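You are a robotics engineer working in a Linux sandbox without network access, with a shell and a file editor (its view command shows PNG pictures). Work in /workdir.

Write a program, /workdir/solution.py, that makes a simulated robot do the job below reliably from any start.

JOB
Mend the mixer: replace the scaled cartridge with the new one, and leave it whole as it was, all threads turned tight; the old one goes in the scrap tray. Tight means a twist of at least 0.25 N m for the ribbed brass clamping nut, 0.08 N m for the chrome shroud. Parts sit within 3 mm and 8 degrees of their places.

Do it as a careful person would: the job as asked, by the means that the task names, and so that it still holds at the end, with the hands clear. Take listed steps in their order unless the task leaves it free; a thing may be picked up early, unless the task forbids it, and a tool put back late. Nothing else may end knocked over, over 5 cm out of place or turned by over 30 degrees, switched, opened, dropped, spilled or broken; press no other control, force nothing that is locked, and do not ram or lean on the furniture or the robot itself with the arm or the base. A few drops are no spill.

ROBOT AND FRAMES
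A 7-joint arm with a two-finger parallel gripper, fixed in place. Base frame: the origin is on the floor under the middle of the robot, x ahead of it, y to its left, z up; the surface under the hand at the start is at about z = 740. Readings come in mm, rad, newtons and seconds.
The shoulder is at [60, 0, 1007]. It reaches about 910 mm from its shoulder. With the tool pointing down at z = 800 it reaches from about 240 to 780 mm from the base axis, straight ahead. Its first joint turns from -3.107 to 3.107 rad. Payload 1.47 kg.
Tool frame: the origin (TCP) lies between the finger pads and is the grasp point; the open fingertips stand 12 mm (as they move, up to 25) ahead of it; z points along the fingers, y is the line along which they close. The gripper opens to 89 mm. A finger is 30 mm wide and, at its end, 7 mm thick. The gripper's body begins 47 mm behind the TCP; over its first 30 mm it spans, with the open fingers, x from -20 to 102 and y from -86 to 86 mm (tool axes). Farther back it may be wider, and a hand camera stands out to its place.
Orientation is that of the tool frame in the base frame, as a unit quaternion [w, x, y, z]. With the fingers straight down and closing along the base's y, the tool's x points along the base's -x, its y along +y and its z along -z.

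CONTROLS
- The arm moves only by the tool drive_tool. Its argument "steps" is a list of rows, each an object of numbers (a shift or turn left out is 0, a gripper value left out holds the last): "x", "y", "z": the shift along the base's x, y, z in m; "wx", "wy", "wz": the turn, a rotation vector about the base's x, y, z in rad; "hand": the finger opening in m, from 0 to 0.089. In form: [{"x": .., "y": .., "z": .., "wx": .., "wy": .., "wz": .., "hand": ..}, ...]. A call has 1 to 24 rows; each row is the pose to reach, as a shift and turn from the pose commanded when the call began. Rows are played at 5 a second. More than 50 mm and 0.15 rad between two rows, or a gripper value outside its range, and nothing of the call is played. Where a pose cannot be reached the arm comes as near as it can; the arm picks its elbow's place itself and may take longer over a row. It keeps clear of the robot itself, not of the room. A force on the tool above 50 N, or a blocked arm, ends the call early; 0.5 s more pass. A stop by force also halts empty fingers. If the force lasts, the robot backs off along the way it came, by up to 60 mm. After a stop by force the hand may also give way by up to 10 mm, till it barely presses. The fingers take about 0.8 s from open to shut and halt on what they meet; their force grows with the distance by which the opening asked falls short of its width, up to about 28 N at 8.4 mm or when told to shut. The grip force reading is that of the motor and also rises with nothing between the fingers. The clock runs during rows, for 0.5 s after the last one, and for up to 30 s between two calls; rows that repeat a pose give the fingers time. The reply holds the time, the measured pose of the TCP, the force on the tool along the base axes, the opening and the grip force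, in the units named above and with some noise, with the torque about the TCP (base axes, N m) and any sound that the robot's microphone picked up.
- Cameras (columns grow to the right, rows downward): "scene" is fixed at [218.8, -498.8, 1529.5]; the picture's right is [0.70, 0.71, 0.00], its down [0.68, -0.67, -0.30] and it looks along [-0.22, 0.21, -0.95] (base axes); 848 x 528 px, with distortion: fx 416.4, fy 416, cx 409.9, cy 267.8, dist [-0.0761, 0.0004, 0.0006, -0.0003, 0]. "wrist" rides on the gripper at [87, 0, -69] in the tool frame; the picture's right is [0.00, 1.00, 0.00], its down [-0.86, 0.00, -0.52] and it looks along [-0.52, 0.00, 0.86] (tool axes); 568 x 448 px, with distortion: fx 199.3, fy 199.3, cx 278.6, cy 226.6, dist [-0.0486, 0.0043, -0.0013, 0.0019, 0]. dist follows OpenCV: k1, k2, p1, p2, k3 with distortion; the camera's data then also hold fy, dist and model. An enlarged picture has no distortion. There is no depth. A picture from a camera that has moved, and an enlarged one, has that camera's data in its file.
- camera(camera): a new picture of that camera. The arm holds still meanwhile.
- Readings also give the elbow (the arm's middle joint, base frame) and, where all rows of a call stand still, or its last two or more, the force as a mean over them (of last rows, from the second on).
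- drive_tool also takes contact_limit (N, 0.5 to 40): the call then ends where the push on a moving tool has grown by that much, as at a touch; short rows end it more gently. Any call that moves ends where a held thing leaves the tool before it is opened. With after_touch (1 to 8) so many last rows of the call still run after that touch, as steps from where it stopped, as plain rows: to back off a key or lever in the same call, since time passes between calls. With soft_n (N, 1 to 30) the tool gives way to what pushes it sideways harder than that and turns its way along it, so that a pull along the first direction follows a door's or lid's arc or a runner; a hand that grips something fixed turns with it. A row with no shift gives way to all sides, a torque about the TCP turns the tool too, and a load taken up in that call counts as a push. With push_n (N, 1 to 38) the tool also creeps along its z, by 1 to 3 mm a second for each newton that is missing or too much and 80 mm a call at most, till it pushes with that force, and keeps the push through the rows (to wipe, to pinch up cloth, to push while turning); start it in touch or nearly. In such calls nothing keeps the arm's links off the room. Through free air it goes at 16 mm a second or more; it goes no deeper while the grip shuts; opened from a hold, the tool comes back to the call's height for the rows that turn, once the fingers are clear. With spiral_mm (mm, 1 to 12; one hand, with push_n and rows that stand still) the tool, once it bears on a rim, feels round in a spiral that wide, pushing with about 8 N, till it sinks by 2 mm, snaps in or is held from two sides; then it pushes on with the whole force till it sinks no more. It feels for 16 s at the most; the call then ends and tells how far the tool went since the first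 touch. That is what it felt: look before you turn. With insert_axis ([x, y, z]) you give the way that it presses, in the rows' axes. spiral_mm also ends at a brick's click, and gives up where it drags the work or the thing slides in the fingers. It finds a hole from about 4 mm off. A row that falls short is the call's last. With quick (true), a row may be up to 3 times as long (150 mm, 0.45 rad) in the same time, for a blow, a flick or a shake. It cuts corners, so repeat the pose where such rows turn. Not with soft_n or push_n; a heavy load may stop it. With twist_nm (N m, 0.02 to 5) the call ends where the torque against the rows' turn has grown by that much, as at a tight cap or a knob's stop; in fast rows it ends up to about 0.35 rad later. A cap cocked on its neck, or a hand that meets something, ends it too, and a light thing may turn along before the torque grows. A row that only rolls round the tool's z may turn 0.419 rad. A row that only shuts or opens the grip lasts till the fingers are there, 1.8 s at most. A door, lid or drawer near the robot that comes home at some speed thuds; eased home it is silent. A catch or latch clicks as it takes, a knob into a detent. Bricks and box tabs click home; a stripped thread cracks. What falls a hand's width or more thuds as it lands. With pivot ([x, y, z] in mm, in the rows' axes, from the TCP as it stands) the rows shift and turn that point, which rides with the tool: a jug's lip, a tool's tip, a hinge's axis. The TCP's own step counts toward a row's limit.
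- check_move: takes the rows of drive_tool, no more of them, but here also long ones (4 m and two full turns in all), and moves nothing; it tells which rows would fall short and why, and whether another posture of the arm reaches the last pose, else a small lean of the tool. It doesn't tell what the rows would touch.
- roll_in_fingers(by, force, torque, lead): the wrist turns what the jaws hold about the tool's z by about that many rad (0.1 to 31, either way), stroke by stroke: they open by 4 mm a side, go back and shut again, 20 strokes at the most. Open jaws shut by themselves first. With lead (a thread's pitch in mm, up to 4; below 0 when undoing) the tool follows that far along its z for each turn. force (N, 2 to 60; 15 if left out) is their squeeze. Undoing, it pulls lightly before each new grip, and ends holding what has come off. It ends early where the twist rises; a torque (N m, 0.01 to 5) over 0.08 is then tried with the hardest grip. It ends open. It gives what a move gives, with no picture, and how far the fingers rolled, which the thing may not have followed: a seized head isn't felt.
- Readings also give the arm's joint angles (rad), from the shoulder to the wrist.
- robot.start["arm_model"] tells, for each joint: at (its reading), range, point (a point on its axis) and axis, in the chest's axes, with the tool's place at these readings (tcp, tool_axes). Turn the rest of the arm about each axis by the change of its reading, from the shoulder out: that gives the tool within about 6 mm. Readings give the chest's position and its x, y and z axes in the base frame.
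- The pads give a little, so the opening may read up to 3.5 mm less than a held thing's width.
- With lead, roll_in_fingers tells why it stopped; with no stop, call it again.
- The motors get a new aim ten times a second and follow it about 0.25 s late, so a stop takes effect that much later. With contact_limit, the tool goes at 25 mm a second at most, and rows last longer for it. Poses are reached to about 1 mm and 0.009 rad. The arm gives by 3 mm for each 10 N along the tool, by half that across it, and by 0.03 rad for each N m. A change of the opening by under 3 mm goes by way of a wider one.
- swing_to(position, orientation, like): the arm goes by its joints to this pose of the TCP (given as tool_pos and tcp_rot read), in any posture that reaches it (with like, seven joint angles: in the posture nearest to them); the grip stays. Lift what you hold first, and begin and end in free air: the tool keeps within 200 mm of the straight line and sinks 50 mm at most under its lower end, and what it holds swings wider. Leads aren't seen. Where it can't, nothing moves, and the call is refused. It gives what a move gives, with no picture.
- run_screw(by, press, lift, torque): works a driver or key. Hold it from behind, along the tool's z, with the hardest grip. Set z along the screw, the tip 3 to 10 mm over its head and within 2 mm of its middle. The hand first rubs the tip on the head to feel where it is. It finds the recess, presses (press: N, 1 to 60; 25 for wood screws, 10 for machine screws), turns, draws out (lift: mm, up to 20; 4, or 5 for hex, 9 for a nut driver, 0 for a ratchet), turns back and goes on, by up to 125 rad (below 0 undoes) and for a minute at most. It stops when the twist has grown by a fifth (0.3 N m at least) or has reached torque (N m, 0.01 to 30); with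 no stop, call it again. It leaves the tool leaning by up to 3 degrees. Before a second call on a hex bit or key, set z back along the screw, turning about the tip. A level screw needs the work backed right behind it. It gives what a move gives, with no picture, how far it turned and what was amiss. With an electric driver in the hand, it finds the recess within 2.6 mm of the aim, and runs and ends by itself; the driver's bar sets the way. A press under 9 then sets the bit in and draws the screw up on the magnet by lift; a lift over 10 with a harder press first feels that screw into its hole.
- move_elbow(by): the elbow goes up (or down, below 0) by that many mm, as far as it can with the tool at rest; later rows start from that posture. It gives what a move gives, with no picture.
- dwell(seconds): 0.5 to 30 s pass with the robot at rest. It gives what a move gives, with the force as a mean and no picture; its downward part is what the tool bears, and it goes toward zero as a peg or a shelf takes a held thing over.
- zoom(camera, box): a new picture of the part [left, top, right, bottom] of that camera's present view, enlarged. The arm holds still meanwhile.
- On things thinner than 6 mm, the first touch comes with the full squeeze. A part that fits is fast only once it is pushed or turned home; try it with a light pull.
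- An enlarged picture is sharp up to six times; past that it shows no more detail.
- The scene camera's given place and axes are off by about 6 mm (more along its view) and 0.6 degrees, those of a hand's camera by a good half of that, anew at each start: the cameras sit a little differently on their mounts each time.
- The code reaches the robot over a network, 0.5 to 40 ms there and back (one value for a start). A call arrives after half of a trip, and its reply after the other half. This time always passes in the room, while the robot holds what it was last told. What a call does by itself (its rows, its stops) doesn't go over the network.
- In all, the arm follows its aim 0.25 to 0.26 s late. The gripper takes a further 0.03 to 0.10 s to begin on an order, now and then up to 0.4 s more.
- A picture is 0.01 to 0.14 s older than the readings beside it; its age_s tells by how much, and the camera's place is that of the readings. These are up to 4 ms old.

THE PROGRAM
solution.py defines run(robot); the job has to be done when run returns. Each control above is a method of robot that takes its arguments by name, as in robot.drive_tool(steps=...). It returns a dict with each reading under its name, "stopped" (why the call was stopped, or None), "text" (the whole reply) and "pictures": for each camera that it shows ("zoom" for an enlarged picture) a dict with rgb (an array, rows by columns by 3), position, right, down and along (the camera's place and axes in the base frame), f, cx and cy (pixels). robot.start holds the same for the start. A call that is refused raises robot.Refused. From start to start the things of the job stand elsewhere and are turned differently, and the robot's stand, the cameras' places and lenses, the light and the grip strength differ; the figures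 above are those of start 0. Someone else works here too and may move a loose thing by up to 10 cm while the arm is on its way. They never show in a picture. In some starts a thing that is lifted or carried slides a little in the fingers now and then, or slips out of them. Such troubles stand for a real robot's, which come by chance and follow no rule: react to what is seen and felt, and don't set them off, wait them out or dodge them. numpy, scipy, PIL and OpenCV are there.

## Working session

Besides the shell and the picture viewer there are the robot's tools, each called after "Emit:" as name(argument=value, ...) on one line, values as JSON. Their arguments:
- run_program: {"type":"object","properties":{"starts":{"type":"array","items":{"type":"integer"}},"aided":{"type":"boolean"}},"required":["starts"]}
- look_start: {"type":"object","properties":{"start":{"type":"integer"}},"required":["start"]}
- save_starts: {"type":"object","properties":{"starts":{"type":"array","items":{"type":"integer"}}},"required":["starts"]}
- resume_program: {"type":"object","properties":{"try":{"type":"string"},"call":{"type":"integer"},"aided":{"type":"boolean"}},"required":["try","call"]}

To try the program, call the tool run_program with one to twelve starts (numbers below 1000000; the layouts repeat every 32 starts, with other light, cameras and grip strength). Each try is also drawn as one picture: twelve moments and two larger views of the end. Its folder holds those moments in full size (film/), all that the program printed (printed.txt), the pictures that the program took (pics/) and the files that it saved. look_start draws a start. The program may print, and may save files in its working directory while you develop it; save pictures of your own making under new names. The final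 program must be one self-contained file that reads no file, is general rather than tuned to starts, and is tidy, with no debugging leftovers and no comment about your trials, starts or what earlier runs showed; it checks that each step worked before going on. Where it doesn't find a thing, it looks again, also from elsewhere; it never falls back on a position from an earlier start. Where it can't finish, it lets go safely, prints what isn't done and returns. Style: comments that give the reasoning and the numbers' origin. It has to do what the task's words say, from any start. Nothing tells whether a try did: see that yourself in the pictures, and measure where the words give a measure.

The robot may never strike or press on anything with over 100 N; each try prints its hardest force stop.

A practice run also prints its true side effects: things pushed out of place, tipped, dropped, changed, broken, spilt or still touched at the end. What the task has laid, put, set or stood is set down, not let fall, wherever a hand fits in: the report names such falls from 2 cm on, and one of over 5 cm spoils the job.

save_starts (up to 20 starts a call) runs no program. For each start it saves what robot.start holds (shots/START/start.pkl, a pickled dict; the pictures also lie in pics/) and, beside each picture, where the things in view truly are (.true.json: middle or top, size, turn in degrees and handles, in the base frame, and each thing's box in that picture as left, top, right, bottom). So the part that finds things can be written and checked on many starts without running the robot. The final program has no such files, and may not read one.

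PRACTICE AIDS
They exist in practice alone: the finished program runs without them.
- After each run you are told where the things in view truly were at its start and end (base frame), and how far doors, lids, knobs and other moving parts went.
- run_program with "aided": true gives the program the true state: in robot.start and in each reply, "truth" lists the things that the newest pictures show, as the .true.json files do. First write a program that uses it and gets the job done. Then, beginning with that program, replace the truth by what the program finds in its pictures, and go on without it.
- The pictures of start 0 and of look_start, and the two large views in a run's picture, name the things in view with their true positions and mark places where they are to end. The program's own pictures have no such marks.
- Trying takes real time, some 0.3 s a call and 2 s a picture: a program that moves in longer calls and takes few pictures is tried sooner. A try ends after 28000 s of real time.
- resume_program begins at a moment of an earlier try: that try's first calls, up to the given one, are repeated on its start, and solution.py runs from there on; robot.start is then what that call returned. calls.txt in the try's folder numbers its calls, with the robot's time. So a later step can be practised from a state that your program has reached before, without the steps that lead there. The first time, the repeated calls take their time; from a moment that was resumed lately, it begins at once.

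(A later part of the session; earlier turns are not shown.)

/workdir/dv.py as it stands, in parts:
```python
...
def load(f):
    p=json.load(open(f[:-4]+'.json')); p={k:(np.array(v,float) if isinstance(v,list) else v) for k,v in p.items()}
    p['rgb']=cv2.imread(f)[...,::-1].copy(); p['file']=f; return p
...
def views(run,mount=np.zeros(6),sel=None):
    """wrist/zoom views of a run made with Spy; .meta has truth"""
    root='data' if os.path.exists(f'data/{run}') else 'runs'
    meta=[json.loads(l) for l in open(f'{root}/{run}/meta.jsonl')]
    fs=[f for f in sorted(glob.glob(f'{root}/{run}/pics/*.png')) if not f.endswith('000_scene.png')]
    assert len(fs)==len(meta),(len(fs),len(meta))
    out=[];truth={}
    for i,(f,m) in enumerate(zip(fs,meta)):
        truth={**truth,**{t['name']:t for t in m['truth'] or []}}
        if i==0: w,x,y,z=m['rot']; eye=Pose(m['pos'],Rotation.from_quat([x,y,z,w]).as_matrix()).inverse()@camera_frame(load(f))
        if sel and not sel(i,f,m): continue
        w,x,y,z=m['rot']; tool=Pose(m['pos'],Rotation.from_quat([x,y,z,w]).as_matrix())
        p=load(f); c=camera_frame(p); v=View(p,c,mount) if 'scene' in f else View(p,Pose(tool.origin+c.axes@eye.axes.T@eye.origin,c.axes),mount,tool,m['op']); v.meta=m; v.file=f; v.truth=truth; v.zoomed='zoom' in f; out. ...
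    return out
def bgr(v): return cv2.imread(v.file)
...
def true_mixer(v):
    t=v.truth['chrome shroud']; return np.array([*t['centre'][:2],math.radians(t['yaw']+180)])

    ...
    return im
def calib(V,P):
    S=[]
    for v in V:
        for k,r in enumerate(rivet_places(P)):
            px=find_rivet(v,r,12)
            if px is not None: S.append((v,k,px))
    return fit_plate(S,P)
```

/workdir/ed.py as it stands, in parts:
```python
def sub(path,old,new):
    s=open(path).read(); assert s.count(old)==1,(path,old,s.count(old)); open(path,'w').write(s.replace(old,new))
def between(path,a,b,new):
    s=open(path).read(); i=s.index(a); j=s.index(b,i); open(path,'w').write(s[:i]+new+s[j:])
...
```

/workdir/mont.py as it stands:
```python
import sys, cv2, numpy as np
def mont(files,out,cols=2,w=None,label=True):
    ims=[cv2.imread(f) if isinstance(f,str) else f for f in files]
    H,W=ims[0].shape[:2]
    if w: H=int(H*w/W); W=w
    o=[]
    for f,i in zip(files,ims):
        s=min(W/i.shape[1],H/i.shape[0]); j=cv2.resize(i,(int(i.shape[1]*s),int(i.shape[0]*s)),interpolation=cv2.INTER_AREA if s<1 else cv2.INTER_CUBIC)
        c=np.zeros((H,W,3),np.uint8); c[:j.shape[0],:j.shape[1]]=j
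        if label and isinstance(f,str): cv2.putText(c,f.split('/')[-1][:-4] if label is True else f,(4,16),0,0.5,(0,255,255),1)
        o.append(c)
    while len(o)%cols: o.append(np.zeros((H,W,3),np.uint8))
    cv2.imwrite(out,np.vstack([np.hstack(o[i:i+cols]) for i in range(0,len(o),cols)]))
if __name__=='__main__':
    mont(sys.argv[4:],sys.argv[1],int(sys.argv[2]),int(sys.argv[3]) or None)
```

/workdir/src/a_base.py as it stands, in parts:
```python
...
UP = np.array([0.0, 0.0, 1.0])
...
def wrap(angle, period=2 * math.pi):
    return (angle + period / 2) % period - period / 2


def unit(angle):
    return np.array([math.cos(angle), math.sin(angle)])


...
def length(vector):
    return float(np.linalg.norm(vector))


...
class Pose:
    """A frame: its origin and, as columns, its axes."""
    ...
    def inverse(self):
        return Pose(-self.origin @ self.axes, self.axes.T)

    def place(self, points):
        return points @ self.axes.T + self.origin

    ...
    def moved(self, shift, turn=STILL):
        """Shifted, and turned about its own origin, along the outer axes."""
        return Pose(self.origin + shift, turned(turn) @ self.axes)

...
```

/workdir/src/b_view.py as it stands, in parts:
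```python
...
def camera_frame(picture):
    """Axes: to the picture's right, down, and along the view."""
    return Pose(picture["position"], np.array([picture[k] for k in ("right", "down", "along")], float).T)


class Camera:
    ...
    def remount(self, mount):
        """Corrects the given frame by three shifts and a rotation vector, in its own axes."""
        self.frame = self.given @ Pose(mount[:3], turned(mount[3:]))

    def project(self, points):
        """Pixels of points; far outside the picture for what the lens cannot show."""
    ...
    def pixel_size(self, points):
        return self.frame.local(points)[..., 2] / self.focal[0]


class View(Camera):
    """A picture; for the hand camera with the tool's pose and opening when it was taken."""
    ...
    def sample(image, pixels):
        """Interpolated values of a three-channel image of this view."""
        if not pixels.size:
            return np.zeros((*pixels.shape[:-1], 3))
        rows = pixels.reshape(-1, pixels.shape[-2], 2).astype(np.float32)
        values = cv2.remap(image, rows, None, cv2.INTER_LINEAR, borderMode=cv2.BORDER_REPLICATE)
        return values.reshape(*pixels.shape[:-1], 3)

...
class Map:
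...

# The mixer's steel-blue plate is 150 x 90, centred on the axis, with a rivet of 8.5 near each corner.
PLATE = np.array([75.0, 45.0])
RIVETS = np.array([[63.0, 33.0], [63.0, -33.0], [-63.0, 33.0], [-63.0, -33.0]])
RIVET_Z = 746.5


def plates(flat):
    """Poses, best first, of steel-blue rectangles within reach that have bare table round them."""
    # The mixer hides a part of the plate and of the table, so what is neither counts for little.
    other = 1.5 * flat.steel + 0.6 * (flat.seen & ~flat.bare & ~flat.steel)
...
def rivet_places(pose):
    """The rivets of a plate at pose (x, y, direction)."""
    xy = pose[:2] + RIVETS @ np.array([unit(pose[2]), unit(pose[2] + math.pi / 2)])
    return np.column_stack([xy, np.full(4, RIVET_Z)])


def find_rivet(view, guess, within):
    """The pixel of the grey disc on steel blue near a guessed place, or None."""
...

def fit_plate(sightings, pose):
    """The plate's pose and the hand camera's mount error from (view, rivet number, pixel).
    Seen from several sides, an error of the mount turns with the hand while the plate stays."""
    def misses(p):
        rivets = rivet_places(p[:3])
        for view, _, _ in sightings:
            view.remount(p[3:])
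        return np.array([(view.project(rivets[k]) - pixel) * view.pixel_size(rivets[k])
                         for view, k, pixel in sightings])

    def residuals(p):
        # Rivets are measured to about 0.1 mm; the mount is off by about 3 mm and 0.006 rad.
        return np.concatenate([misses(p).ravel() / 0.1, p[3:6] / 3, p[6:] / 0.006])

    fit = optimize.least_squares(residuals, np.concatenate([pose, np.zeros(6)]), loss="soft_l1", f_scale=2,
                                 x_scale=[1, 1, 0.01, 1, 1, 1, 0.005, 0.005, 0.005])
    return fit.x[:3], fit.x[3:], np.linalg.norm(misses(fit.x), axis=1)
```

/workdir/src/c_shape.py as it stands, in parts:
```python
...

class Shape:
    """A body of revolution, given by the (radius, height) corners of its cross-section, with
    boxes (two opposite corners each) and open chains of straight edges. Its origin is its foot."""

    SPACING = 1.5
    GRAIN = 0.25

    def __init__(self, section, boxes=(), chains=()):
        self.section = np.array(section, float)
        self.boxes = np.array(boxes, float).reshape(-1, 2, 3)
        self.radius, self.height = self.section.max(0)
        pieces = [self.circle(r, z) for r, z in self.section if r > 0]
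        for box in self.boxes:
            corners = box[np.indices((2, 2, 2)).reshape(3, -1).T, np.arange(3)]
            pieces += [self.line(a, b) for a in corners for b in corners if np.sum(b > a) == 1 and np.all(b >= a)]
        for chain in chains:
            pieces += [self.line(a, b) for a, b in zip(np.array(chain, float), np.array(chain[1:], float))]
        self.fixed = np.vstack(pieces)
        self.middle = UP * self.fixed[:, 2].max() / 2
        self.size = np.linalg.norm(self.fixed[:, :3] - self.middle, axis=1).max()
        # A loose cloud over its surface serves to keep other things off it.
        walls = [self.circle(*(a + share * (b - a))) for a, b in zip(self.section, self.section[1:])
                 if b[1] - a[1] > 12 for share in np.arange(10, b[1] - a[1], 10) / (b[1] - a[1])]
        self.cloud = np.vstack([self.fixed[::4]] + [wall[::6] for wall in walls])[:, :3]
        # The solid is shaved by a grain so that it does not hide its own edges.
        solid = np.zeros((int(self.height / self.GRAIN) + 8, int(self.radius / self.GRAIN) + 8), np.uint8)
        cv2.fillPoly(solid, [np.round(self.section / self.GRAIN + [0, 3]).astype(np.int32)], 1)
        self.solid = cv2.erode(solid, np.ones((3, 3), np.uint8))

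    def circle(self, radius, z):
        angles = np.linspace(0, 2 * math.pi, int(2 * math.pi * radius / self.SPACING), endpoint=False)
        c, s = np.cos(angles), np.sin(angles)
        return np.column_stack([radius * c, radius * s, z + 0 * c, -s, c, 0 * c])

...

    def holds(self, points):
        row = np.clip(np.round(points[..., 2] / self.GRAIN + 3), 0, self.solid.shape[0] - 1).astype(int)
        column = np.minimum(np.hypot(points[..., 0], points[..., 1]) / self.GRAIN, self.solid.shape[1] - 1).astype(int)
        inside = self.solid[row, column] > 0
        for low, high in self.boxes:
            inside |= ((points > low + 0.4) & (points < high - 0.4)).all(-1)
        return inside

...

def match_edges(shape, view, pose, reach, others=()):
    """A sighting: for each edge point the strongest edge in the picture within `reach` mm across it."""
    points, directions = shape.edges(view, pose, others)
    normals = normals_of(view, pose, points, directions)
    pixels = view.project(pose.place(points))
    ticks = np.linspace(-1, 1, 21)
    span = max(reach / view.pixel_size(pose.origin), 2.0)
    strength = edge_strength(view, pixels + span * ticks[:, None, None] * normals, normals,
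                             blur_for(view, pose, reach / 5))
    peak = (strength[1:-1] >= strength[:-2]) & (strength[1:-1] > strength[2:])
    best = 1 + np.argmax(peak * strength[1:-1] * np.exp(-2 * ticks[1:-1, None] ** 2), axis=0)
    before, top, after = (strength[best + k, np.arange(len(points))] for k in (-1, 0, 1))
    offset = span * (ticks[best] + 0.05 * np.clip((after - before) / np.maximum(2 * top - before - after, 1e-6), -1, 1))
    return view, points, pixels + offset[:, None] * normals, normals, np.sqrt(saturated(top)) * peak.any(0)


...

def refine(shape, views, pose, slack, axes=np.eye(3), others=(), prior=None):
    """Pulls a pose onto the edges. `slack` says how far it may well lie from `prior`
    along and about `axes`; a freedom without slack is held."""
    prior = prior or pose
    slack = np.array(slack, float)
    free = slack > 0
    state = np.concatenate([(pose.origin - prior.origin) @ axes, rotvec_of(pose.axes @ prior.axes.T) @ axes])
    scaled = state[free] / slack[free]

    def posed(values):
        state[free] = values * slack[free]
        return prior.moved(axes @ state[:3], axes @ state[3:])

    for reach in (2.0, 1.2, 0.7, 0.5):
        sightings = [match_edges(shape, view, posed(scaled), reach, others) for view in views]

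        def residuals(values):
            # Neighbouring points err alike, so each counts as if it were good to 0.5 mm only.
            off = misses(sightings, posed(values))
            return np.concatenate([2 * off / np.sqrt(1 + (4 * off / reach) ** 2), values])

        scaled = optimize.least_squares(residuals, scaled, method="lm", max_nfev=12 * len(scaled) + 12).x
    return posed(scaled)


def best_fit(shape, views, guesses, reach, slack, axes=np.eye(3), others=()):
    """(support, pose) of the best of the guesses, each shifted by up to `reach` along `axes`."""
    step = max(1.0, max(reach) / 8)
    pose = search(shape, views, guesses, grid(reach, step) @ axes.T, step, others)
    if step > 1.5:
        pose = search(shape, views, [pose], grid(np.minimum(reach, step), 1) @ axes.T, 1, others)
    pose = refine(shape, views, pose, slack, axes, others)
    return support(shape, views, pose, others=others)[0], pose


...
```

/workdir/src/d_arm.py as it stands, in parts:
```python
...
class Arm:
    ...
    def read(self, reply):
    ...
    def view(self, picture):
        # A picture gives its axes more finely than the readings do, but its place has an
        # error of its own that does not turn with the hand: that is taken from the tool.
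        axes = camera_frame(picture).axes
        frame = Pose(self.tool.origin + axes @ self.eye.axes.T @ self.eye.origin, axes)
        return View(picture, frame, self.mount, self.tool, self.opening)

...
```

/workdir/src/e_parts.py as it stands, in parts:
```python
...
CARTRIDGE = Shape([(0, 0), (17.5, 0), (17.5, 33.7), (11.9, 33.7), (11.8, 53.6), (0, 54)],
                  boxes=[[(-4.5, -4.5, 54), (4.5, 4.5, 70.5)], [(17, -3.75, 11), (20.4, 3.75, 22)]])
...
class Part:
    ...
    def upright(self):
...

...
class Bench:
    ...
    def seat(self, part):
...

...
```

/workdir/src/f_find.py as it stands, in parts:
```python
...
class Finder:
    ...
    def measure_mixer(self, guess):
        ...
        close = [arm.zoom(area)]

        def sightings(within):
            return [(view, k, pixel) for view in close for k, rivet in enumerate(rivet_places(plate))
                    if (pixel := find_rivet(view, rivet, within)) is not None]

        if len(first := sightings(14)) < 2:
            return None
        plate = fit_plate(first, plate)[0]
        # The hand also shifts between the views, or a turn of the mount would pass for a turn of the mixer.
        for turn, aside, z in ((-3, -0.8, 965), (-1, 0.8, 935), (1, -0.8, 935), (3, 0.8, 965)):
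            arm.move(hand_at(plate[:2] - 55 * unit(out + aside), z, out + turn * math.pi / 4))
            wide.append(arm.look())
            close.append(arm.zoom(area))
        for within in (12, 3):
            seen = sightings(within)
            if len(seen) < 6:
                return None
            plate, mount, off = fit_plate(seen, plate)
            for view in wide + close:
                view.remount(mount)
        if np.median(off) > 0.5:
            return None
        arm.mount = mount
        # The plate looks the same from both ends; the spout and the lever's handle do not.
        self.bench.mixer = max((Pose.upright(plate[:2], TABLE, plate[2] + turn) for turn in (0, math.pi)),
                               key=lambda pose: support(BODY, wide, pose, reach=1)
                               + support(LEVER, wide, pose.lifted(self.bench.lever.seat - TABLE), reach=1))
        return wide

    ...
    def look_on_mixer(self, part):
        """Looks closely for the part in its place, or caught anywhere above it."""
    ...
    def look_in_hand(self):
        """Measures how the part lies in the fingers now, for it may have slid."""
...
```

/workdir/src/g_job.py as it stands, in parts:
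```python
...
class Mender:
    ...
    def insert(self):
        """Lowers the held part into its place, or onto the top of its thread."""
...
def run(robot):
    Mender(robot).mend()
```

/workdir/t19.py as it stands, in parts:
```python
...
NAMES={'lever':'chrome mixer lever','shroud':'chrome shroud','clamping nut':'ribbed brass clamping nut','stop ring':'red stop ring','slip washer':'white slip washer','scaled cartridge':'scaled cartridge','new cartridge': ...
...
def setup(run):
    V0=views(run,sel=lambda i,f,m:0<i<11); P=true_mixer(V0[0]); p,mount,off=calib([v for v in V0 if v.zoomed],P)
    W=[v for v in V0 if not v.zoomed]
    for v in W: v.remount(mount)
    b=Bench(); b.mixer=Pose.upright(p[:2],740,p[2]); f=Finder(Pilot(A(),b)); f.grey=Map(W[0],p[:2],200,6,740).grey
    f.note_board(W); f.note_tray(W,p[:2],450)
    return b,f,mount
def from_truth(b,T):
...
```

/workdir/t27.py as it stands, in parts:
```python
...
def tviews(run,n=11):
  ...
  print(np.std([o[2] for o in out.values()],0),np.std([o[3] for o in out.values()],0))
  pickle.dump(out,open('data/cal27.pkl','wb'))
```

```bash
cd /workdir && cat > t28.py <<'EOF'
from t27 import *
C=pickle.load(open('data/cal27.pkl','rb'))
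ys=np.arange(-70,70.01,0.1); zs=np.arange(40,-20,-0.1)
G=np.stack([np.full((len(zs),len(ys)),15.),*np.meshgrid(ys,zs)],-1)
acc=[]
for run,(p,mount,*_) in C.items():
    if run.startswith('017'): continue
    V=[v for v in tviews(run)[1:] if not v.zoomed]
    for v in V:
        v.remount(mount); im=v.sample(v.log,v.project(v.tool.place(G))).mean(-1); acc.append(im)
m=np.median(acc,0); im=np.clip((m-np.percentile(m,1))/(np.percentile(m,99)-np.percentile(m,1))*255,0,255).astype(np.uint8)
im=cv2.cvtColor(im,cv2.COLOR_GRAY2BGR)
for y in range(-70,71,10):
    for z in range(-10,41,10):
        cv2.circle(im,(int((y+70)*10),int((40-z)*10)),2,(0,0,255),-1)
    cv2.putText(im,str(y),(int((y+70)*10),15),0,0.5,(0,255,255))
for z in range(-10,41,10): cv2.putText(im,str(z),(700,int((40-z)*10)),0,0.5,(0,255,255))
cv2.imwrite('v/a.png',im); np.save('data/fing.npy',m)
EOF
python3 t28.py
```

```text
(no output)
```

View /workdir/v/a.png

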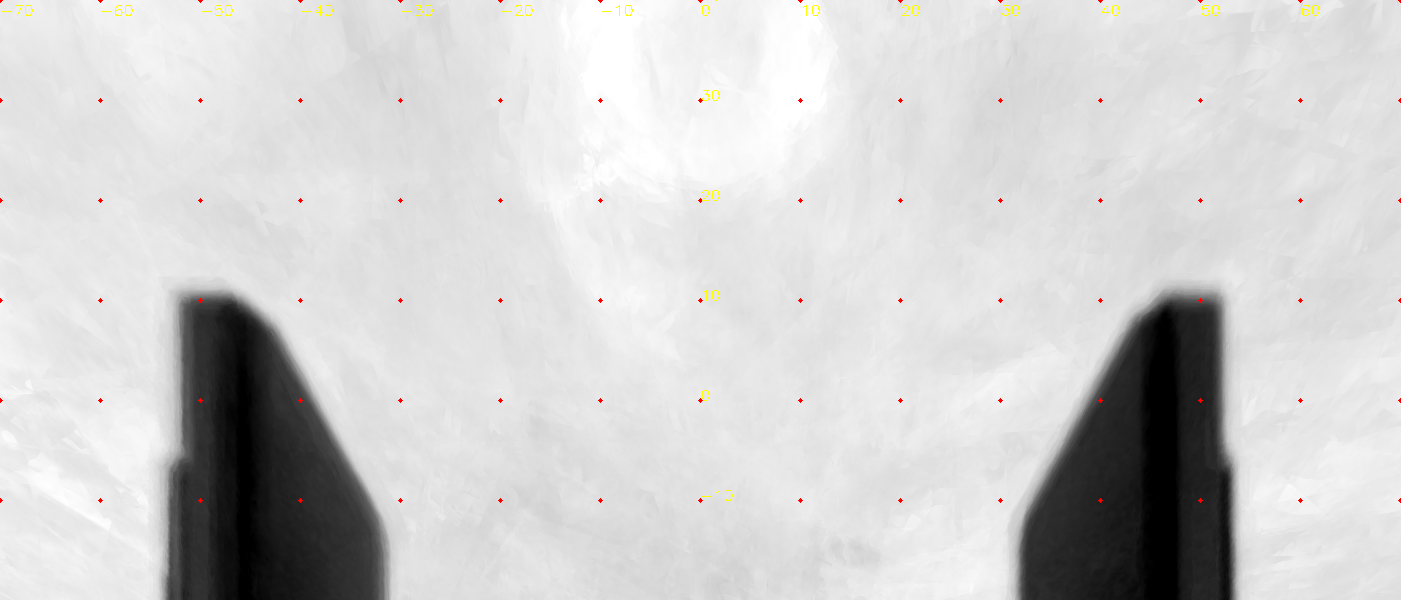

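```bash
cd /workdir && cat ed.py && cat > /tmp/e1.py <<'EOF'
import sys; sys.path.insert(0,'/workdir')
from ed import *
b=open(B).read()
i=b.index("# The mixer's steel-blue plate is 150 x 90")
plate=b[i:]
open(B,'w').write(b[:i])
j=plate.index('def fit_plate')
plate=plate[:j]+'''def sight_fingertips(view, reach):
    edges = np.vstack([line(*(np.array(ends) * [1, side, 1])) for ends in FINGERTIP for side in (1, -1)])
    return match_edges(view, view.tool, *np.hsplit(edges, 2), reach)


def fit_plate(rivets, tips, pose):
    """The plate's pose and the hand camera's mount error from rivets, as (view, number, pixel), and sightings
    of the fingertips. Seen from several sides, an error of the mount turns with the hand while the plate stays.
    Only the fingertips, being much nearer, tell a shifted camera from a turned one."""
    def rivet_misses(p):
        places = rivet_places(p[:3])
        for view, *_ in rivets + tips:
            view.remount(p[3:])
        return np.array([(view.project(places[k]) - pixel) * view.pixel_size(places[k]) for view, k, pixel in rivets])

    def residuals(p):
        # Rivets are good to 0.2 mm; the mount is off by about 3 mm and 0.006 rad.
        far = rivet_misses(p).ravel() / 0.2
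        near = [softened(misses([sighting], sighting[0].tool), 0.4) for sighting in tips]
        return np.concatenate([far, *near, p[3:6] / 3, p[6:] / 0.006])

    fit = optimize.least_squares(residuals, np.concatenate([pose, np.zeros(6)]), loss="soft_l1", f_scale=2,
                                 x_scale=[1, 1, 0.01, 1, 1, 1, 0.005, 0.005, 0.005])
    return fit.x[:3], fit.x[3:], np.linalg.norm(rivet_misses(fit.x), axis=1)


'''
plate=plate.replace("RIVET_Z = 746.5\n","""RIVET_Z = 746.5
# The outline of a wide open fingertip in the tool frame, measured from the hand camera's pictures:
# end and back of the finger, front and far edge of its pad.
FINGERTIP = [[(15, 47.5, 10.6), (15, 51.5, 10.6)], [(15, 52.2, 9), (15, 52.2, -4)],
             [(9, 44.4, 12.3), (-9, 44.4, 12.3)], [(-15, 44.4, 3), (-15, 44.4, -12)]]
""")
open('/workdir/src/c_shape_plate.py','w').write("# ---------------------------------------------------------------- the mixer's plate and the camera's mount\n\n"+plate)
sub(C,'''class Shape:
    """A body of revolution, given by the (radius, height) corners of its cross-section, with
    boxes (two opposite corners each) and open chains of straight edges. Its origin is its foot."""

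    SPACING = 1.5
    GRAIN''','''# Edges are rows of a point and its direction, this far apart.
SPACING = 1.5


def circle(radius, z):
    angles = np.linspace(0, 2 * math.pi, int(2 * math.pi * radius / SPACING), endpoint=False)
    c, s = np.cos(angles), np.sin(angles)
    return np.column_stack([radius * c, radius * s, z + 0 * c, -s, c, 0 * c])


def line(a, b):
    count = max(1, int(length(b - a) / SPACING))
    along = (np.arange(count)[:, None] + 0.5) / count
    return np.hstack([a + along * (b - a), np.tile((b - a) / length(b - a), (count, 1))])


class Shape:
    """A body of revolution, given by the (radius, height) corners of its cross-section, with
    boxes (two opposite corners each) and open chains of straight edges. Its origin is its foot."""

    GRAIN''')
s=open(C).read()
i=s.index("    def circle(self"); j=s.index("    def holds(self")
s=s[:i]+s[j:]
s=s.replace('self.circle(','circle(').replace('self.line(','line(')
open(C,'w').write(s)
sub(C,'''def match_edges(shape, view, pose, reach, others=()):
    """A sighting: for each edge point the strongest edge in the picture within `reach` mm across it."""
    points, directions = shape.edges(view, pose, others)
''','''def match_edges(view, pose, points, directions, reach):
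    """A sighting: for each edge point the strongest edge in the picture within `reach` mm across it."""
''')
sub(C,'''def refine(shape''','''def softened(off, most):
    """Misses that level off at `most`, so that a wrong edge pulls but little."""
    return off / np.sqrt(1 + (off / most) ** 2)


def refine(shape''')
sub(C,'''        sightings = [match_edges(shape, view, posed(scaled), reach, others) for view in views]
''','''        pose = posed(scaled)
        sightings = [match_edges(view, pose, *shape.edges(view, pose, others), reach) for view in views]
''')
sub(C,'''            off = misses(sightings, posed(values))
            return np.concatenate([2 * off / np.sqrt(1 + (4 * off / reach) ** 2), values])''','''            return np.concatenate([softened(misses(sightings, posed(values)), reach / 4) / 0.5, values])''')
sub(D,'''        # A picture gives its axes more finely than the readings do, but its place has an
        # error of its own that does not turn with the hand: that is taken from the tool.
        axes = camera_frame(picture).axes
        frame = Pose(self.tool.origin + axes @ self.eye.axes.T @ self.eye.origin, axes)
        return View(picture, frame, self.mount, self.tool, self.opening)''','''        # The frame given with a picture has an error that does not turn with the hand; the tool's has none.
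        return View(picture, self.tool @ self.eye, self.mount, self.tool, self.opening)''')
sub(F,"plate = fit_plate(first, plate)[0]","plate = fit_plate(first, [], plate)[0]")
sub(F,'''        for within in (12, 3):
            seen = sightings(within)
            if len(seen) < 6:
                return None
            plate, mount, off = fit_plate(seen, plate)
''','''        for within, reach in ((12, 0), (3, 3), (2, 1.2)):
            seen = sightings(within)
            if len(seen) < 6:
                return None
            plate, mount, off = fit_plate(seen, [sight_fingertips(view, reach) for view in wide if reach], plate)
''')
sub(F,"np.median(off) > 0.5","np.median(off) > 0.7")
EOF
python3 /tmp/e1.py; ls src; LC_ALL=C ls src; grep -n "prior" src/*.py; tail -5 src/b_view.py
```

```text
def sub(path,old,new):
    s=open(path).read(); assert s.count(old)==1,(path,old,s.count(old)); open(path,'w').write(s.replace(old,new))
def between(path,a,b,new):
    s=open(path).read(); i=s.index(a); j=s.index(b,i); open(path,'w').write(s[:i]+new+s[j:])
A,B,C,D,E,F,G=['/workdir/src/'+n+'.py' for n in 'a_base b_view c_shape d_arm e_parts f_find g_job'.split()]
a_base.py
b_view.py
c_shape.py
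c_shape_plate.py
d_arm.py
e_parts.py
f_find.py
g_job.py
a_base.py
b_view.py
c_shape.py
c_shape_plate.py
d_arm.py
e_parts.py
f_find.py
g_job.py
src/c_shape.py:152:def refine(shape, views, pose, slack, axes=np.eye(3), others=(), prior=None):
src/c_shape.py:153:    """Pulls a pose onto the edges. `slack` says how far it may well lie from `prior`
src/c_shape.py:155:    prior = prior or pose
src/c_shape.py:158:    state = np.concatenate([(pose.origin - prior.origin) @ axes, rotvec_of(pose.axes @ prior.axes.T) @ axes])
src/c_shape.py:163:        return prior.moved(axes @ state[:3], axes @ state[3:])
def agreed(maps, masks):
    """For each cell, the share of the maps that see it in which it is marked."""
    return sum(mask & flat.seen for flat, mask in zip(maps, masks)) / np.maximum(sum(flat.seen for flat in maps), 1)
```

```bash
cd /workdir && cat > /tmp/e2.py <<'EOF'
import sys; sys.path.insert(0,'/workdir')
from ed import *
between(C,'def refine(','def best_fit(','''def refine(shape, views, guess, slack, axes=np.eye(3), others=()):
    """Pulls a pose onto the edges. `slack` says how far it may well lie from the guess
    along and about `axes`; a freedom without slack is held."""
    freedoms = np.diag(np.array(slack, float))[np.array(slack) > 0]

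    def posed(values):
        change = values @ freedoms
        return guess.moved(axes @ change[:3], axes @ change[3:])

    scaled = np.zeros(len(freedoms))
    for reach in (2.0, 1.2, 0.7, 0.5):
        pose = posed(scaled)
        sightings = [match_edges(view, pose, *shape.edges(view, pose, others), reach) for view in views]

        def residuals(values):
            # Neighbouring points err alike, so each counts as if it were good to 0.5 mm only.
            return np.concatenate([softened(misses(sightings, posed(values)), reach / 4) / 0.5, values])

        scaled = optimize.least_squares(residuals, scaled, method="lm", max_nfev=12 * len(scaled) + 12).x
    return posed(scaled)


''')
sub('/workdir/dv.py',"View(p,Pose(tool.origin+c.axes@eye.axes.T@eye.origin,c.axes),mount,tool,m['op'])","View(p,tool@eye,mount,tool,m['op'])")
s=open('/workdir/dv.py').read(); i=s.index('def calib')
open('/workdir/dv.py','w').write(s[:i]+'''def calib(V,P,W=()):
    mount=np.zeros(6)
    for within,reach in ((12,0),(3,3),(2,1.2)):
        S=[(v,k,px) for v in V for k,r in enumerate(rivet_places(P)) if (px:=find_rivet(v,r,within)) is not None]
        T=[sight_fingertips(v,reach) for v in W if reach]
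        P,mount,off=fit_plate(S,T,P)
        for v in (*V,*W): v.remount(mount)
    calib.T=T
    return P,mount,off
''')
sub('/workdir/t19.py',"calib([v for v in V0 if v.zoomed],P)","calib([v for v in V0 if v.zoomed],P,[v for v in V0 if not v.zoomed])")
EOF
python3 /tmp/e2.py; cat > t29.py <<'EOF'
from t19 import *
import dv
RUNS=[r for r in sorted(os.path.basename(d) for d in glob.glob('data/0*')) if not r.startswith('017')][:17]
D={r:views(r,sel=lambda i,f,m:0<i<11) for r in RUNS}
M0={}
for r,V in D.items():
    M0[r]=calib([v for v in V if v.zoomed],true_mixer(V[0]))
def lines_off(T):
    n=[len(line(*np.array(e,float))) for e in FINGERTIP]; idx=np.concatenate([[k]*(2*c) for k,c in enumerate(n)])
    o=[]
    for k in range(4):
        vals=[]
        for s in T:
            v,pts,px,nrm,w=s
            d=((px-v.project(v.tool.place(pts)))*nrm).sum(1)
            dirs=[[0,0,1],[0,1,0],[0,0,1],[1,0,0]][k]; dd=np.array(dirs)*np.column_stack([np.ones(len(pts)),np.sign(pts[:,1]),np.ones(len(pts))])
            g=((v.project(v.tool.place(pts+0.1*dd))-v.project(v.tool.place(pts)))*nrm).sum(1)/0.1
            m=(idx==k)&(w>0.8); vals+=list((d/g)[m])
        o.append(np.median(vals))
    return o
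# line offsets with the rivet-only mounts
O=[]
for r,V in D.items():
    W=[v for v in V if not v.zoomed]
    for v in W: v.remount(M0[r][1])
    O.append(lines_off([sight_fingertips(v,3) for v in W]))
print('rivet only: mean',np.mean(O,0),'median',np.median(O,0),'std',np.std(O,0))
O=[];DM=[]
for r,V in D.items():
    P=true_mixer(V[0]); p,m,off=calib([v for v in V if v.zoomed],P,[v for v in V if not v.zoomed])
    O.append(lines_off(calib.T)); DM.append(m-M0[r][1])
    print(r,p[:2]-P[:2],m[:3],np.degrees(m[3:]),f'{np.median(off):.2f} was {np.median(M0[r][2]):.2f}',np.array(O[-1]),(m-M0[r][1])[:3])
print(np.mean(O,0),np.std(O,0),'mount change',np.mean(DM,0)[:3],np.std(DM,0)[:3])
EOF
python3 t29.py
```

```text
rivet only: mean [-0.06 -0.03 -2.36  1.17] median [-0.01 -0.13 -2.44  1.36] std [0.67 0.32 0.43 0.66]
016_start10 [-0.16  0.31] [-0.84 -2.28 -1.69] [ 0.8  -0.23 -0.61] 0.16 was 0.13 [-0.55 -0.3  -2.36  0.9 ] [-0.69 -0.24  0.03]
016_start18 [0.01 0.15] [ 1.53  1.88 -0.39] [ 0.43 -0.43  0.56] 0.12 was 0.12 [-0.76 -0.16 -2.3   0.9 ] [0.85 0.01 0.02]
016_start19 [0.01 0.4 ] [-2.18  1.6  -0.38] [ 0.28 -0.19  0.1 ] 0.20 was 0.18 [ 0.09 -0.56 -1.1   0.75] [-0.4   0.18  0.38]
016_start2 [-0.04 -0.11] [-1.16  0.61  4.8 ] [ 0.14 -0.34 -0.25] 0.06 was 0.07 [-0.23 -0.09 -2.33  1.88] [-0.27 -0.27 -0.01]
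016_start23 [0.39 0.52] [2.82 1.05 2.43] [ 0.01  0.18 -0.06] 0.19 was 0.18 [-0.26 -0.34 -1.21  0.85] [-1.19  0.07  0.32]
016_start24 [-0.09  0.36] [ 1.44  3.01 -2.52] [ 0.32 -0.15 -0.57] 0.17 was 0.14 [-0.01  0.   -2.01  1.32] [0.63 0.37 0.31]
016_start26 [0.01 0.05] [-3.16  1.63 -0.76] [ 0.33 -0.28  0.39] 0.17 was 0.15 [-0.16 -0.37 -1.38  0.63] [-0.32 -0.26  0.11]
016_start3 [-0.03  0.34] [ 2.04 -1.84  0.72] [-0.06 -0.03 -0.25] 0.14 was 0.13 [ 0.26 -0.09 -1.85  0.86] [1.   0.49 0.34]
016_start4 [-0.18  0.04] [-1.8   0.91 -3.77] [0.19 0.09 0.15] 0.18 was 0.16 [-0.97 -0.59 -1.91  0.86] [-0.47 -0.37 -0.15]
016_start5 [-0.17  0.24] [-0.92  3.04 -1.29] [ 0.21 -0.22  0.18] 0.14 was 0.12 [ 0.59 -0.29 -1.13  0.89] [-0.8   0.42  0.5 ]
021_start3 [-0.28  0.31] [ 0.68 -3.73  0.35] [-0.44  0.21 -0.22] 0.19 was 0.20 [ 1.33 -0.26 -0.12  0.14] [-0.18 -0.24 -0.07]
022_start26 [-0.18  0.18] [-3.97  1.07 -0.93] [ 0.19 -0.08  0.31] 0.10 was 0.09 [ 0.2  -0.07 -1.74  0.79] [-0.15  0.3   0.21]
022_start4 [0.01 0.29] [-3.29  0.7  -3.54] [0.17 0.36 0.04] 0.19 was 0.15 [-0.53 -0.15 -1.33  0.41] [ 0.54 -0.01  0.29]
023_start10 [-0.07  0.54] [-0.44 -2.91 -1.64] [ 0.74 -0.4  -0.25] 0.15 was 0.10 [ 0.22 -0.02 -2.09  1.69] [0.13 0.43 0.18]
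024_start7 [0.04 0.08] [-3.07 -1.13  0.6 ] [ 0.04  0.27 -0.09] 0.11 was 0.12 [-0.02 -0.09 -2.13  1.65] [ 0.11 -0.07  0.01]
[-0.05 -0.23 -1.67  0.97] [0.55 0.18 0.6  0.46] mount change [-0.08  0.05  0.17] [0.6  0.29 0.18]/workdir/t29.py:18: RuntimeWarning: divide by zero encountered in divide
  m=(idx==k)&(w>0.8); vals+=list((d/g)[m])
```

```bash
cd /workdir && python3 - <<'EOF'
from ed import *
P='/workdir/src/c_shape_plate.py'
between(P,'FINGERTIP = ','\n\n\ndef plates','''FINGERTIP = [[(15, 47.5, 10.6), (15, 51.5, 10.6)], [(15, 52.1, 9), (15, 52.1, -4)],
             [(9, 44.4, 9.9), (-9, 44.4, 9.9)], [(-13.7, 44.4, 3), (-13.7, 44.4, -12)]]''')
EOF
python3 t29.py 2>/dev/null
cat > t30.py <<'EOF'
from t19 import *
for run in sys.argv[1:]:
    b,f,mount=setup(run); V=views(run,mount,sel=lambda i,fn,m:'zoom' in fn and m['tag'].startswith('find '))
    G=[]; print(run)
    for v in V:
        q=next(p for p in b.parts if p.name==v.meta['tag'][5:]); n=3 if q.shape is CARTRIDGE else 2
        if G and G[-1][0] is q and len(G[-1][1])<n: G[-1][1].append(v)
        else: G.append((q,[v]))
    for q,W in G:
        t=W[-1].truth[NAMES[q.name]]
        if t['centre'][2]<815 or t['tilt']>5: continue
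        from_truth(b,W[-1].truth)
        f.close_views=lambda *a:W; f.note=lambda part,s,pose:print('   ',part.name,f'{s:.2f}',pose.origin-b.seat(q).origin,f'{math.degrees(wrap(pose.yaw-b.seat(q).yaw)):.1f} tilt {math.degrees(pose.tilt):.1f}')
        f.look_on_mixer(q)
EOF
python3 t30.py 024_start7 022_start26 021_start3
```

```text
rivet only: mean [-0.06  0.03 -0.07 -0.03] median [-0.01 -0.04 -0.14  0.15] std [0.67 0.37 0.51 0.88]
016_start10 [-0.14  0.28] [-0.91 -2.47 -1.81] [ 0.76 -0.25 -0.53] 0.19 was 0.13 [-0.37 -0.05 -0.03 -0.1 ] [-0.75 -0.43 -0.09]
016_start18 [0.02 0.17] [ 1.47  1.71 -0.46] [ 0.4  -0.4   0.51] 0.12 was 0.12 [-0.59  0.02 -0.03 -0.17] [ 0.8  -0.16 -0.05]
016_start19 [0.02 0.34] [-2.86  1.43 -1.11] [ 0.2  -0.06  0.06] 0.22 was 0.18 [-0.08  0.04  0.24 -0.12] [-1.08  0.01 -0.35]
016_start2 [-0.03 -0.12] [-1.27  0.66  4.91] [ 0.16 -0.31 -0.26] 0.06 was 0.07 [-0.2  -0.05 -0.03  0.08] [-0.38 -0.22  0.1 ]
016_start23 [0.34 0.51] [2.01 0.9  2.08] [-0.05  0.34 -0.1 ] 0.14 was 0.18 [-0.29 -0.05  0.06  0.2 ] [-2.   -0.08 -0.03]
016_start24 [-0.08  0.36] [ 1.5   3.1  -2.72] [ 0.32 -0.17 -0.56] 0.12 was 0.14 [-0.22  0.14  0.21  0.14] [0.69 0.46 0.12]
016_start26 [0.   0.01] [-3.66  1.38 -1.33] [ 0.24 -0.17  0.36] 0.15 was 0.15 [-0.18  0.03  0.22 -0.3 ] [-0.82 -0.51 -0.46]
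016_start3 [-0.02  0.31] [ 2.07 -1.91  0.34] [-0.1  -0.04 -0.23] 0.18 was 0.13 [ 0.14  0.17  0.11 -0.1 ] [ 1.03  0.42 -0.04]
016_start4 [-0.2   0.06] [-2.46  0.47 -3.88] [0.11 0.23 0.12] 0.22 was 0.16 [-0.54 -0.14 -0.09 -0.13] [-1.13 -0.81 -0.27]
016_start5 [-0.17  0.18] [-1.5   2.96 -2.05] [ 0.13 -0.1   0.16] 0.19 was 0.12 [ 0.29  0.14  0.3  -0.09] [-1.38  0.34 -0.27]
021_start3 [-0.21  0.3 ] [ 2.04 -2.53  0.5 ] [-0.23 -0.05 -0.22] 0.28 was 0.20 [0.71 0.39 0.44 0.39] [1.18 0.95 0.08]
022_start26 [-0.15  0.18] [-3.84  1.03 -1.33] [ 0.16 -0.11  0.32] 0.08 was 0.09 [ 0.04  0.16  0.31 -0.12] [-0.02  0.26 -0.18]
022_start4 [-0.05  0.25] [-2.5   0.4  -3.86] [0.1  0.21 0.05] 0.22 was 0.15 [-0.34 -0.07 -0.04 -0.07] [ 1.32 -0.31 -0.03]
023_start10 [-0.03  0.52] [-0.26 -2.77 -1.79] [ 0.76 -0.44 -0.23] 0.12 was 0.10 [0.02 0.08 0.13 0.2 ] [0.3  0.58 0.03]
024_start7 [0.06 0.07] [-2.97 -1.01  0.45] [ 0.05  0.24 -0.08] 0.12 was 0.12 [-0.21 -0.01  0.11  0.12] [ 0.2   0.05 -0.13]
[-0.12  0.05  0.13 -0.01] [0.32 0.13 0.15 0.18] mount change [-0.14  0.04 -0.1 ] [1.   0.45 0.17]
024_start7
    slip washer 0.81 [ 0.19 -0.2  -0.15] 0.0 tilt 0.0
    new cartridge 0.74 [0.39 0.23 0.48] -0.4 tilt 0.0
    new cartridge 0.74 [-0.03 -0.15  0.52] 0.7 tilt 0.0
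    new cartridge 0.71 [ 0.02 -0.62  0.86] -1.2 tilt 0.0
    new cartridge 0.73 [-0.59  0.11  0.62] 2.3 tilt 0.0
    new cartridge 0.72 [-0.32 -0.7   0.63] -1.9 tilt 0.0
022_start26
    new cartridge 0.72 [0.08 0.58 0.53] 0.4 tilt 0.0
    slip washer 0.88 [ 1.16  0.1  -0.42] 0.0 tilt 0.0
    clamping nut 0.75 [ 0.33 -0.12 -0.  ] 0.0 tilt 0.0
    stop ring 0.74 [ 0.77 -0.09 -0.12] 0.0 tilt 0.0
    shroud 0.68 [-0.04  0.12 -0.17] 0.0 tilt 0.0
    lever 0.70 [ 0.43 -0.33  0.22] -2.6 tilt 1.1
021_start3
    new cartridge 0.75 [-0.3   0.62  0.04] 2.8 tilt 0.0
    slip washer 0.86 [ 0.58  0.03 -0.25] 0.0 tilt 0.0
    clamping nut 0.76 [ 0.27 -0.16 -0.05] 0.0 tilt 0.0
    stop ring 0.75 [ 0.89  0.25 -0.44] 0.0 tilt 0.0
    shroud 0.66 [ 0.13 -0.22 -0.29] 0.0 tilt 0.0
    lever 0.74 [-0.01  0.01 -0.37] 5.1 tilt 0.6
```

```bash
cd /workdir && cat > t31.py <<'EOF'
from t19 import *
INV={v:k for k,v in NAMES.items()}
for run in sys.argv[1:]:
    b,f,mount=setup(run); V=views(run,mount,sel=lambda i,fn,m:'zoom' in fn and m['tag'].startswith('look_in_hand'))
    print(run)
    for v in V:
        T={t['name']:t for t in v.meta['truth']}
        c=[(length(np.array(t['centre'])-v.tool.place(UP*25)),n) for n,t in T.items() if n in INV]
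        if not c: continue
        d,n=min(c); q=next(p for p in b.parts if p.name==INV[n])
        if d>45 or T[n]['tilt']>8: continue
        from_truth(b,T)
        if q.shape is CARTRIDGE:
            yaw=math.radians(T[n]['yaw']-90); q.pose=Pose.upright(np.array(T[n]['centre'][:2])-1.5*unit(yaw),T[n]['foot_top_z'][0],yaw)
        g=v.tool.inverse()@q.pose; g0=Pose([0,0,g.origin[2]],g.axes)
        b.held,b.grip,b.held_width=q,g0,v.opening
        f.arm.tool=v.tool; f.arm.opening=v.opening; f.arm.zoom=lambda *a:v
        import dv
        L=[]
        def pl(a,c): L.append((a,c)); return c if c[0]>a[0]+0.06 else a
        dv.plainer=pl
        f.look_in_hand(); a,c=L[0]; ga,gc=v.tool.inverse()@a[1],v.tool.inverse()@c[1]
        print(f"  {q.name:16s} true {g.origin} plain {a[0]:.2f} {ga.origin} free {c[0]:.2f} {gc.origin} tilt {math.degrees(gc.tilt):.1f}")
EOF
python3 t31.py 024_start7 022_start26 021_start3
```

```text
024_start7
  lever            true [ 1.1  -0.22 26.4 ] plain 0.47 [ 0.    0.16 26.07] free 0.51 [-2.71  0.2  27.61] tilt 0.4
  shroud           true [ 0.09 -0.18 38.6 ] plain 0.74 [-0.    0.22 38.28] free 0.78 [ 1.16 -0.1  37.81] tilt 1.0
  stop ring        true [ 1.    0.32 25.2 ] plain 0.77 [ 0.    0.1  25.35] free 0.79 [ 0.18  0.14 25.4 ] tilt 1.1
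  clamping nut     true [-0.66  0.21 27.85] plain 0.72 [-0.    0.21 27.45] free 0.76 [-0.98  0.15 27.91] tilt 1.2
  slip washer      true [ 0.61  0.42 27.3 ] plain 0.69 [ 0.    0.13 27.53] free 0.74 [ 0.63  0.19 26.69] tilt 0.2
  new cartridge    true [-0.12 -0.18 61.  ] plain 0.60 [ 0.    0.24 59.16] free 0.69 [-1.02 -0.07 60.21] tilt 0.5
  new cartridge    true [-0.61 -0.76 61.9 ] plain 0.54 [ 0.   -0.72 60.18] free 0.67 [-2.6   0.26 60.39] tilt 1.8
  new cartridge    true [-0.04  0.34 63.  ] plain 0.65 [-0.    0.22 62.46] free 0.69 [-0.13  0.18 61.3 ] tilt 1.4
  new cartridge    true [-0.02 -0.03 62.5 ] plain 0.68 [-0.    0.37 62.49] free 0.74 [-1.51  0.09 63.27] tilt 0.4
  new cartridge    true [ 0.25 -0.53 63.1 ] plain 0.64 [ 0.    0.28 63.25] free 0.65 [-0.94  0.59 63.  ] tilt 0.6
  new cartridge    true [ 0.4  -0.05 62.6 ] plain 0.68 [-0.    0.02 60.31] free 0.76 [-0.88  0.05 62.19] tilt 0.6
  new cartridge    true [-0.14 -0.03 62.3 ] plain 0.66 [-0.    0.12 62.16] free 0.69 [-0.5   0.07 61.04] tilt 1.8
022_start26
  lever            true [-0.43  0.3  26.5 ] plain 0.52 [ 0.    0.26 24.92] free 0.57 [-2.31  0.24 26.2 ] tilt 0.6
  shroud           true [-0.71 -0.31 39.3 ] plain 0.61 [-0.    0.24 38.86] free 0.75 [ 1.35  0.14 38.85] tilt 0.8
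  stop ring        true [-0.04  0.66 26.1 ] plain 0.68 [ 0.    0.23 25.13] free 0.70 [-1.8   0.26 27.05] tilt 1.9
  clamping nut     true [ 0.07  0.25 28.05] plain 0.73 [ 0.    0.34 27.4 ] free 0.77 [ 1.05  0.13 26.75] tilt 0.9
  slip washer      true [ 0.33  0.39 25.1 ] plain 0.71 [ 0.    0.23 25.45] free 0.71 [ 0.12  0.23 25.32] tilt 0.2
  scaled cartridge true [-0.29 -0.36 61.4 ] plain 0.62 [ 0.    0.25 58.81] free 0.66 [-0.96  0.12 60.5 ] tilt 0.6
  new cartridge    true [-14.52   0.01  63.97] plain 0.20 [-0.    0.87 56.66] free 0.41 [-11.14  -0.02  57.1 ] tilt 26.2
  new cartridge    true [-0.56  0.39 61.1 ] plain 0.59 [-0.    0.2  58.26] free 0.68 [-1.87  0.37 60.56] tilt 0.7
  slip washer      true [ 0.3   0.36 25.8 ] plain 0.69 [ 0.    0.28 25.71] free 0.68 [ 0.22  0.29 25.5 ] tilt 0.1
  clamping nut     true [-0.88 -0.09 31.25] plain 0.76 [ 0.    0.09 30.67] free 0.73 [ 0.19  0.05 30.52] tilt 0.7
  stop ring        true [ 0.27  0.52 25.1 ] plain 0.75 [ 0.    0.26 25.26] free 0.75 [-0.74  0.26 26.11] tilt 1.3
  stop ring        true [ 0.62  0.14 25.82] plain 0.66 [-0.    0.28 25.41] free 0.77 [-2.38  0.17 27.98] tilt 2.4
  shroud           true [-0.49 -0.95 39.89] plain 0.64 [-0.   -0.53 39.8 ] free 0.71 [ 0.93 -0.   39.78] tilt 1.1
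  lever            true [ 1.12  0.51 24.99] plain 0.55 [-0.    0.18 25.73] free 0.56 [ 1.76  0.23 24.55] tilt 1.6
021_start3
  lever            true [ 0.81  0.26 25.6 ] plain 0.57 [ 0.    0.69 24.97] free 0.56 [-1.57  0.36 26.04] tilt 0.4
  shroud           true [ 0.4 -0.3 39.6] plain 0.62 [ 0.    0.   39.01] free 0.71 [ 1.93 -0.06 38.85] tilt 1.6
  stop ring        true [ 0.55 -0.19 25.6 ] plain 0.60 [ 0.   -0.02 25.64] free 0.63 [-0.21  0.01 26.02] tilt 1.0
  clamping nut     true [ 0.91  0.28 27.95] plain 0.73 [ 0.   -0.05 28.68] free 0.76 [ 0.63 -0.06 28.33] tilt 0.6
  slip washer      true [-0.1   0.06 26.1 ] plain 0.73 [ 0.    0.16 26.34] free 0.77 [ 0.51  0.08 25.8 ] tilt 0.3
  scaled cartridge true [-1.    0.41 61.  ] plain 0.57 [-0.    0.01 59.17] free 0.65 [-0.84 -0.08 59.43] tilt 1.3
  new cartridge    true [ 0.48  0.51 60.3 ] plain 0.58 [-0.   -0.12 59.63] free 0.62 [-0.52  0.35 59.4 ] tilt 1.0
  slip washer      true [-0.19  0.38 24.7 ] plain 0.72 [ 0.    0.09 25.32] free 0.71 [ 0.38  0.07 24.94] tilt 0.0
  clamping nut     true [-0.22  0.1  30.65] plain 0.78 [ 0.   -0.05 30.61] free 0.76 [-0.69 -0.07 30.95] tilt 0.6
  stop ring        true [-0.09  0.47 25.7 ] plain 0.71 [-0.    0.06 25.52] free 0.72 [-1.28  0.   26.91] tilt 1.4
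  shroud           true [-0.13  0.15 40.4 ] plain 0.64 [ 0.   -0.07 39.52] free 0.74 [ 1.01  0.01 39.66] tilt 0.8
  lever            true [ 1.61 -0.29 26.49] plain 0.66 [ 0.   -0.15 28.08] free 0.63 [-0.86 -0.13 28.59] tilt 0.8
```

```bash
cd /workdir && ls runs/ runs/024_start7 | head -50; grep -n -E "^ *3(2[0-9]|3[0-6])\b" runs/024_start7/calls.txt | cut -c1-400; sed -n '/ 830.4/,/ 872.1/p' data/024_start7/printed.txt
```

```text
runs/:
002_start1
004_start16
004_start18
004_start2
005_start2
006_start2
007_start2
008_start2
009_start2
010_start12
010_start2
010_start3
011_start3
012_start3
013_start0
013_start26
013_start5
014_start0
014_start1
014_start10
014_start11
014_start2
014_start3
014_start4
014_start5
014_start6
014_start7
014_start8
014_start9
015_start13
015_start15
015_start18
015_start19
015_start20
015_start22
015_start23
015_start24
015_start25
015_start26
015_start28
015_start31
016_start10
016_start18
016_start19
016_start2
016_start23
016_start24
016_start26
016_start3
320:320 824.5 s drive_tool
321:321 825.9 s drive_tool
322:322 830.4 s drive_tool
323:323 830.4 s zoom
324:324 836.8 s drive_tool
325:325 837.8 s drive_tool
326:326 841.9 s drive_tool
327:327 842.8 s drive_tool
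328:328 845.0 s drive_tool
329:329 849.1 s drive_tool
330:330 850.5 s drive_tool
331:331 854.6 s drive_tool
332:332 855.8 s drive_tool
333:333 856.5 s drive_tool
334:334 857.6 s drive_tool
335:335 860.8 s drive_tool
336:336 862.2 s drive_tool
 830.4 #323    = look_in_hand 0.74 grip [-35.8   1.2  34.8] [ 393.6 -122.8  846.2] yaw 163.5 tilt 89.9 | err [-1.1 -0.5 -2.1] ttilt 90 dyaw -90.5 cpu 0.6
 830.4 #323    park 
new cartridge: the new cartridge did not touch down
 842.8 #327  free_hand 
 849.1 #329    park 
 860.8 #335  put_on new cartridge False
 860.8 #335    find new cartridge
 872.1 #344      = note new cartridge 0.67 [368.3 373.4 740. ] yaw -99.7 tilt 0.0 | err [ 0.1 -1.1 -0.5] ttilt 0 dyaw 2.3 cpu 0.0
```

```bash
cd /workdir && ls runs/024_start7 runs/024_start7/film; cat reach.py | head -40; grep -rn "falls short\|fell short\|short of" runs/*/printed.txt | head
```

```text
runs/024_start7:
calls.txt
film
film.png
meta.jsonl
pics
printed.txt
solution.py

runs/024_start7/film:
00_0s.png
01_65s.png
02_108s.png
03_154s.png
04_227s.png
05_284s.png
06_396s.png
07_497s.png
08_701s.png
09_971s.png
10_1079s.png
11_1205s.png
import pickle, numpy as np, math
from scipy.spatial.transform import Rotation as Ro
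from scipy.optimize import least_squares
np.set_printoptions(precision=2,suppress=True,linewidth=170)
print({round(pickle.load(open(f'shots/{s}/start.pkl','rb'))['chest position'][2]) for s in range(32)})
d=pickle.load(open('shots/3/start.pkl','rb')); m=d['arm_model']; print(m); print([k for k in d])
```

```bash
cd /workdir && cat > t32.py <<'EOF'
from dv import *
import pickle
d=pickle.load(open('shots/3/start.pkl','rb')); m=d['arm_model']
print(m if not isinstance(m,dict) else {k:v for k,v in m.items() if k!='joints'})
for j in m['joints']: print(j)
EOF
python3 t32.py
```

```text
{'at': [-0.69412, -0.31189, 0.43319, 1.97292, 0.13003, 1.45421, 2.84646], 'range': [[-3.05433, 3.05433], [-2.02458, 2.05949], [-3.05433, 3.05433], [-0.05236, 3.15905], [-3.05433, 3.05433], [-1.65806, 3.10669], [-3.05433, 3.05433]], 'point': [[60.0, 0.0, 0.0], [60.0, 0.0, 0.0], [-9.1, 57.5, 278.9], [39.9, 45.4, 293.5], [376.8, -46.4, 330.0], [376.8, -46.4, 330.0], [449.6, -68.4, 233.0]], 'axis': [[0.0, 0.0, 1.0], [0.6397, 0.7686, 0.0], [-0.2358, 0.1963, 0.9518], [0.2736, 0.9532, -0.1288], [0.9504, -0.2885, -0.1163], [0.2905, 0.9569, 0.0], [-0.0001, 0.0, -1.0]], 'slides': [False, False, False, False, False, False, False], 'tcp': [449.6, -68.4, 83.2], 'tool_axes': [[-1.0, -0.0005, 0.0001], [-0.0005, 1.0, 0.0], [-0.0001, 0.0, -1.0]]}Traceback (most recent call last):
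  File "/workdir/t32.py", line 5, in <module>
    for j in m['joints']: print(j)
             ~^^^^^^^^^^
KeyError: 'joints'
```

```bash
cd /workdir && cat > t33.py <<'EOF'
from t19 import *
V=views('024_start7',sel=lambda i,fn,m:m['n'] in(83,85,104,106,112,77,79,81,239))
print([(v.meta['n'],v.meta['tag']) for v in V])
mont([bgr(v) for v in V],'v/a.png',3)
EOF
python3 t33.py
```

```text
[(77, 'find shroud'), (79, 'find shroud'), (81, 'find shroud'), (83, 'find shroud'), (85, 'find shroud'), (104, 'find stop ring'), (106, 'find stop ring'), (112, 'look_in_hand '), (239, 'find scaled cartridge')]
```

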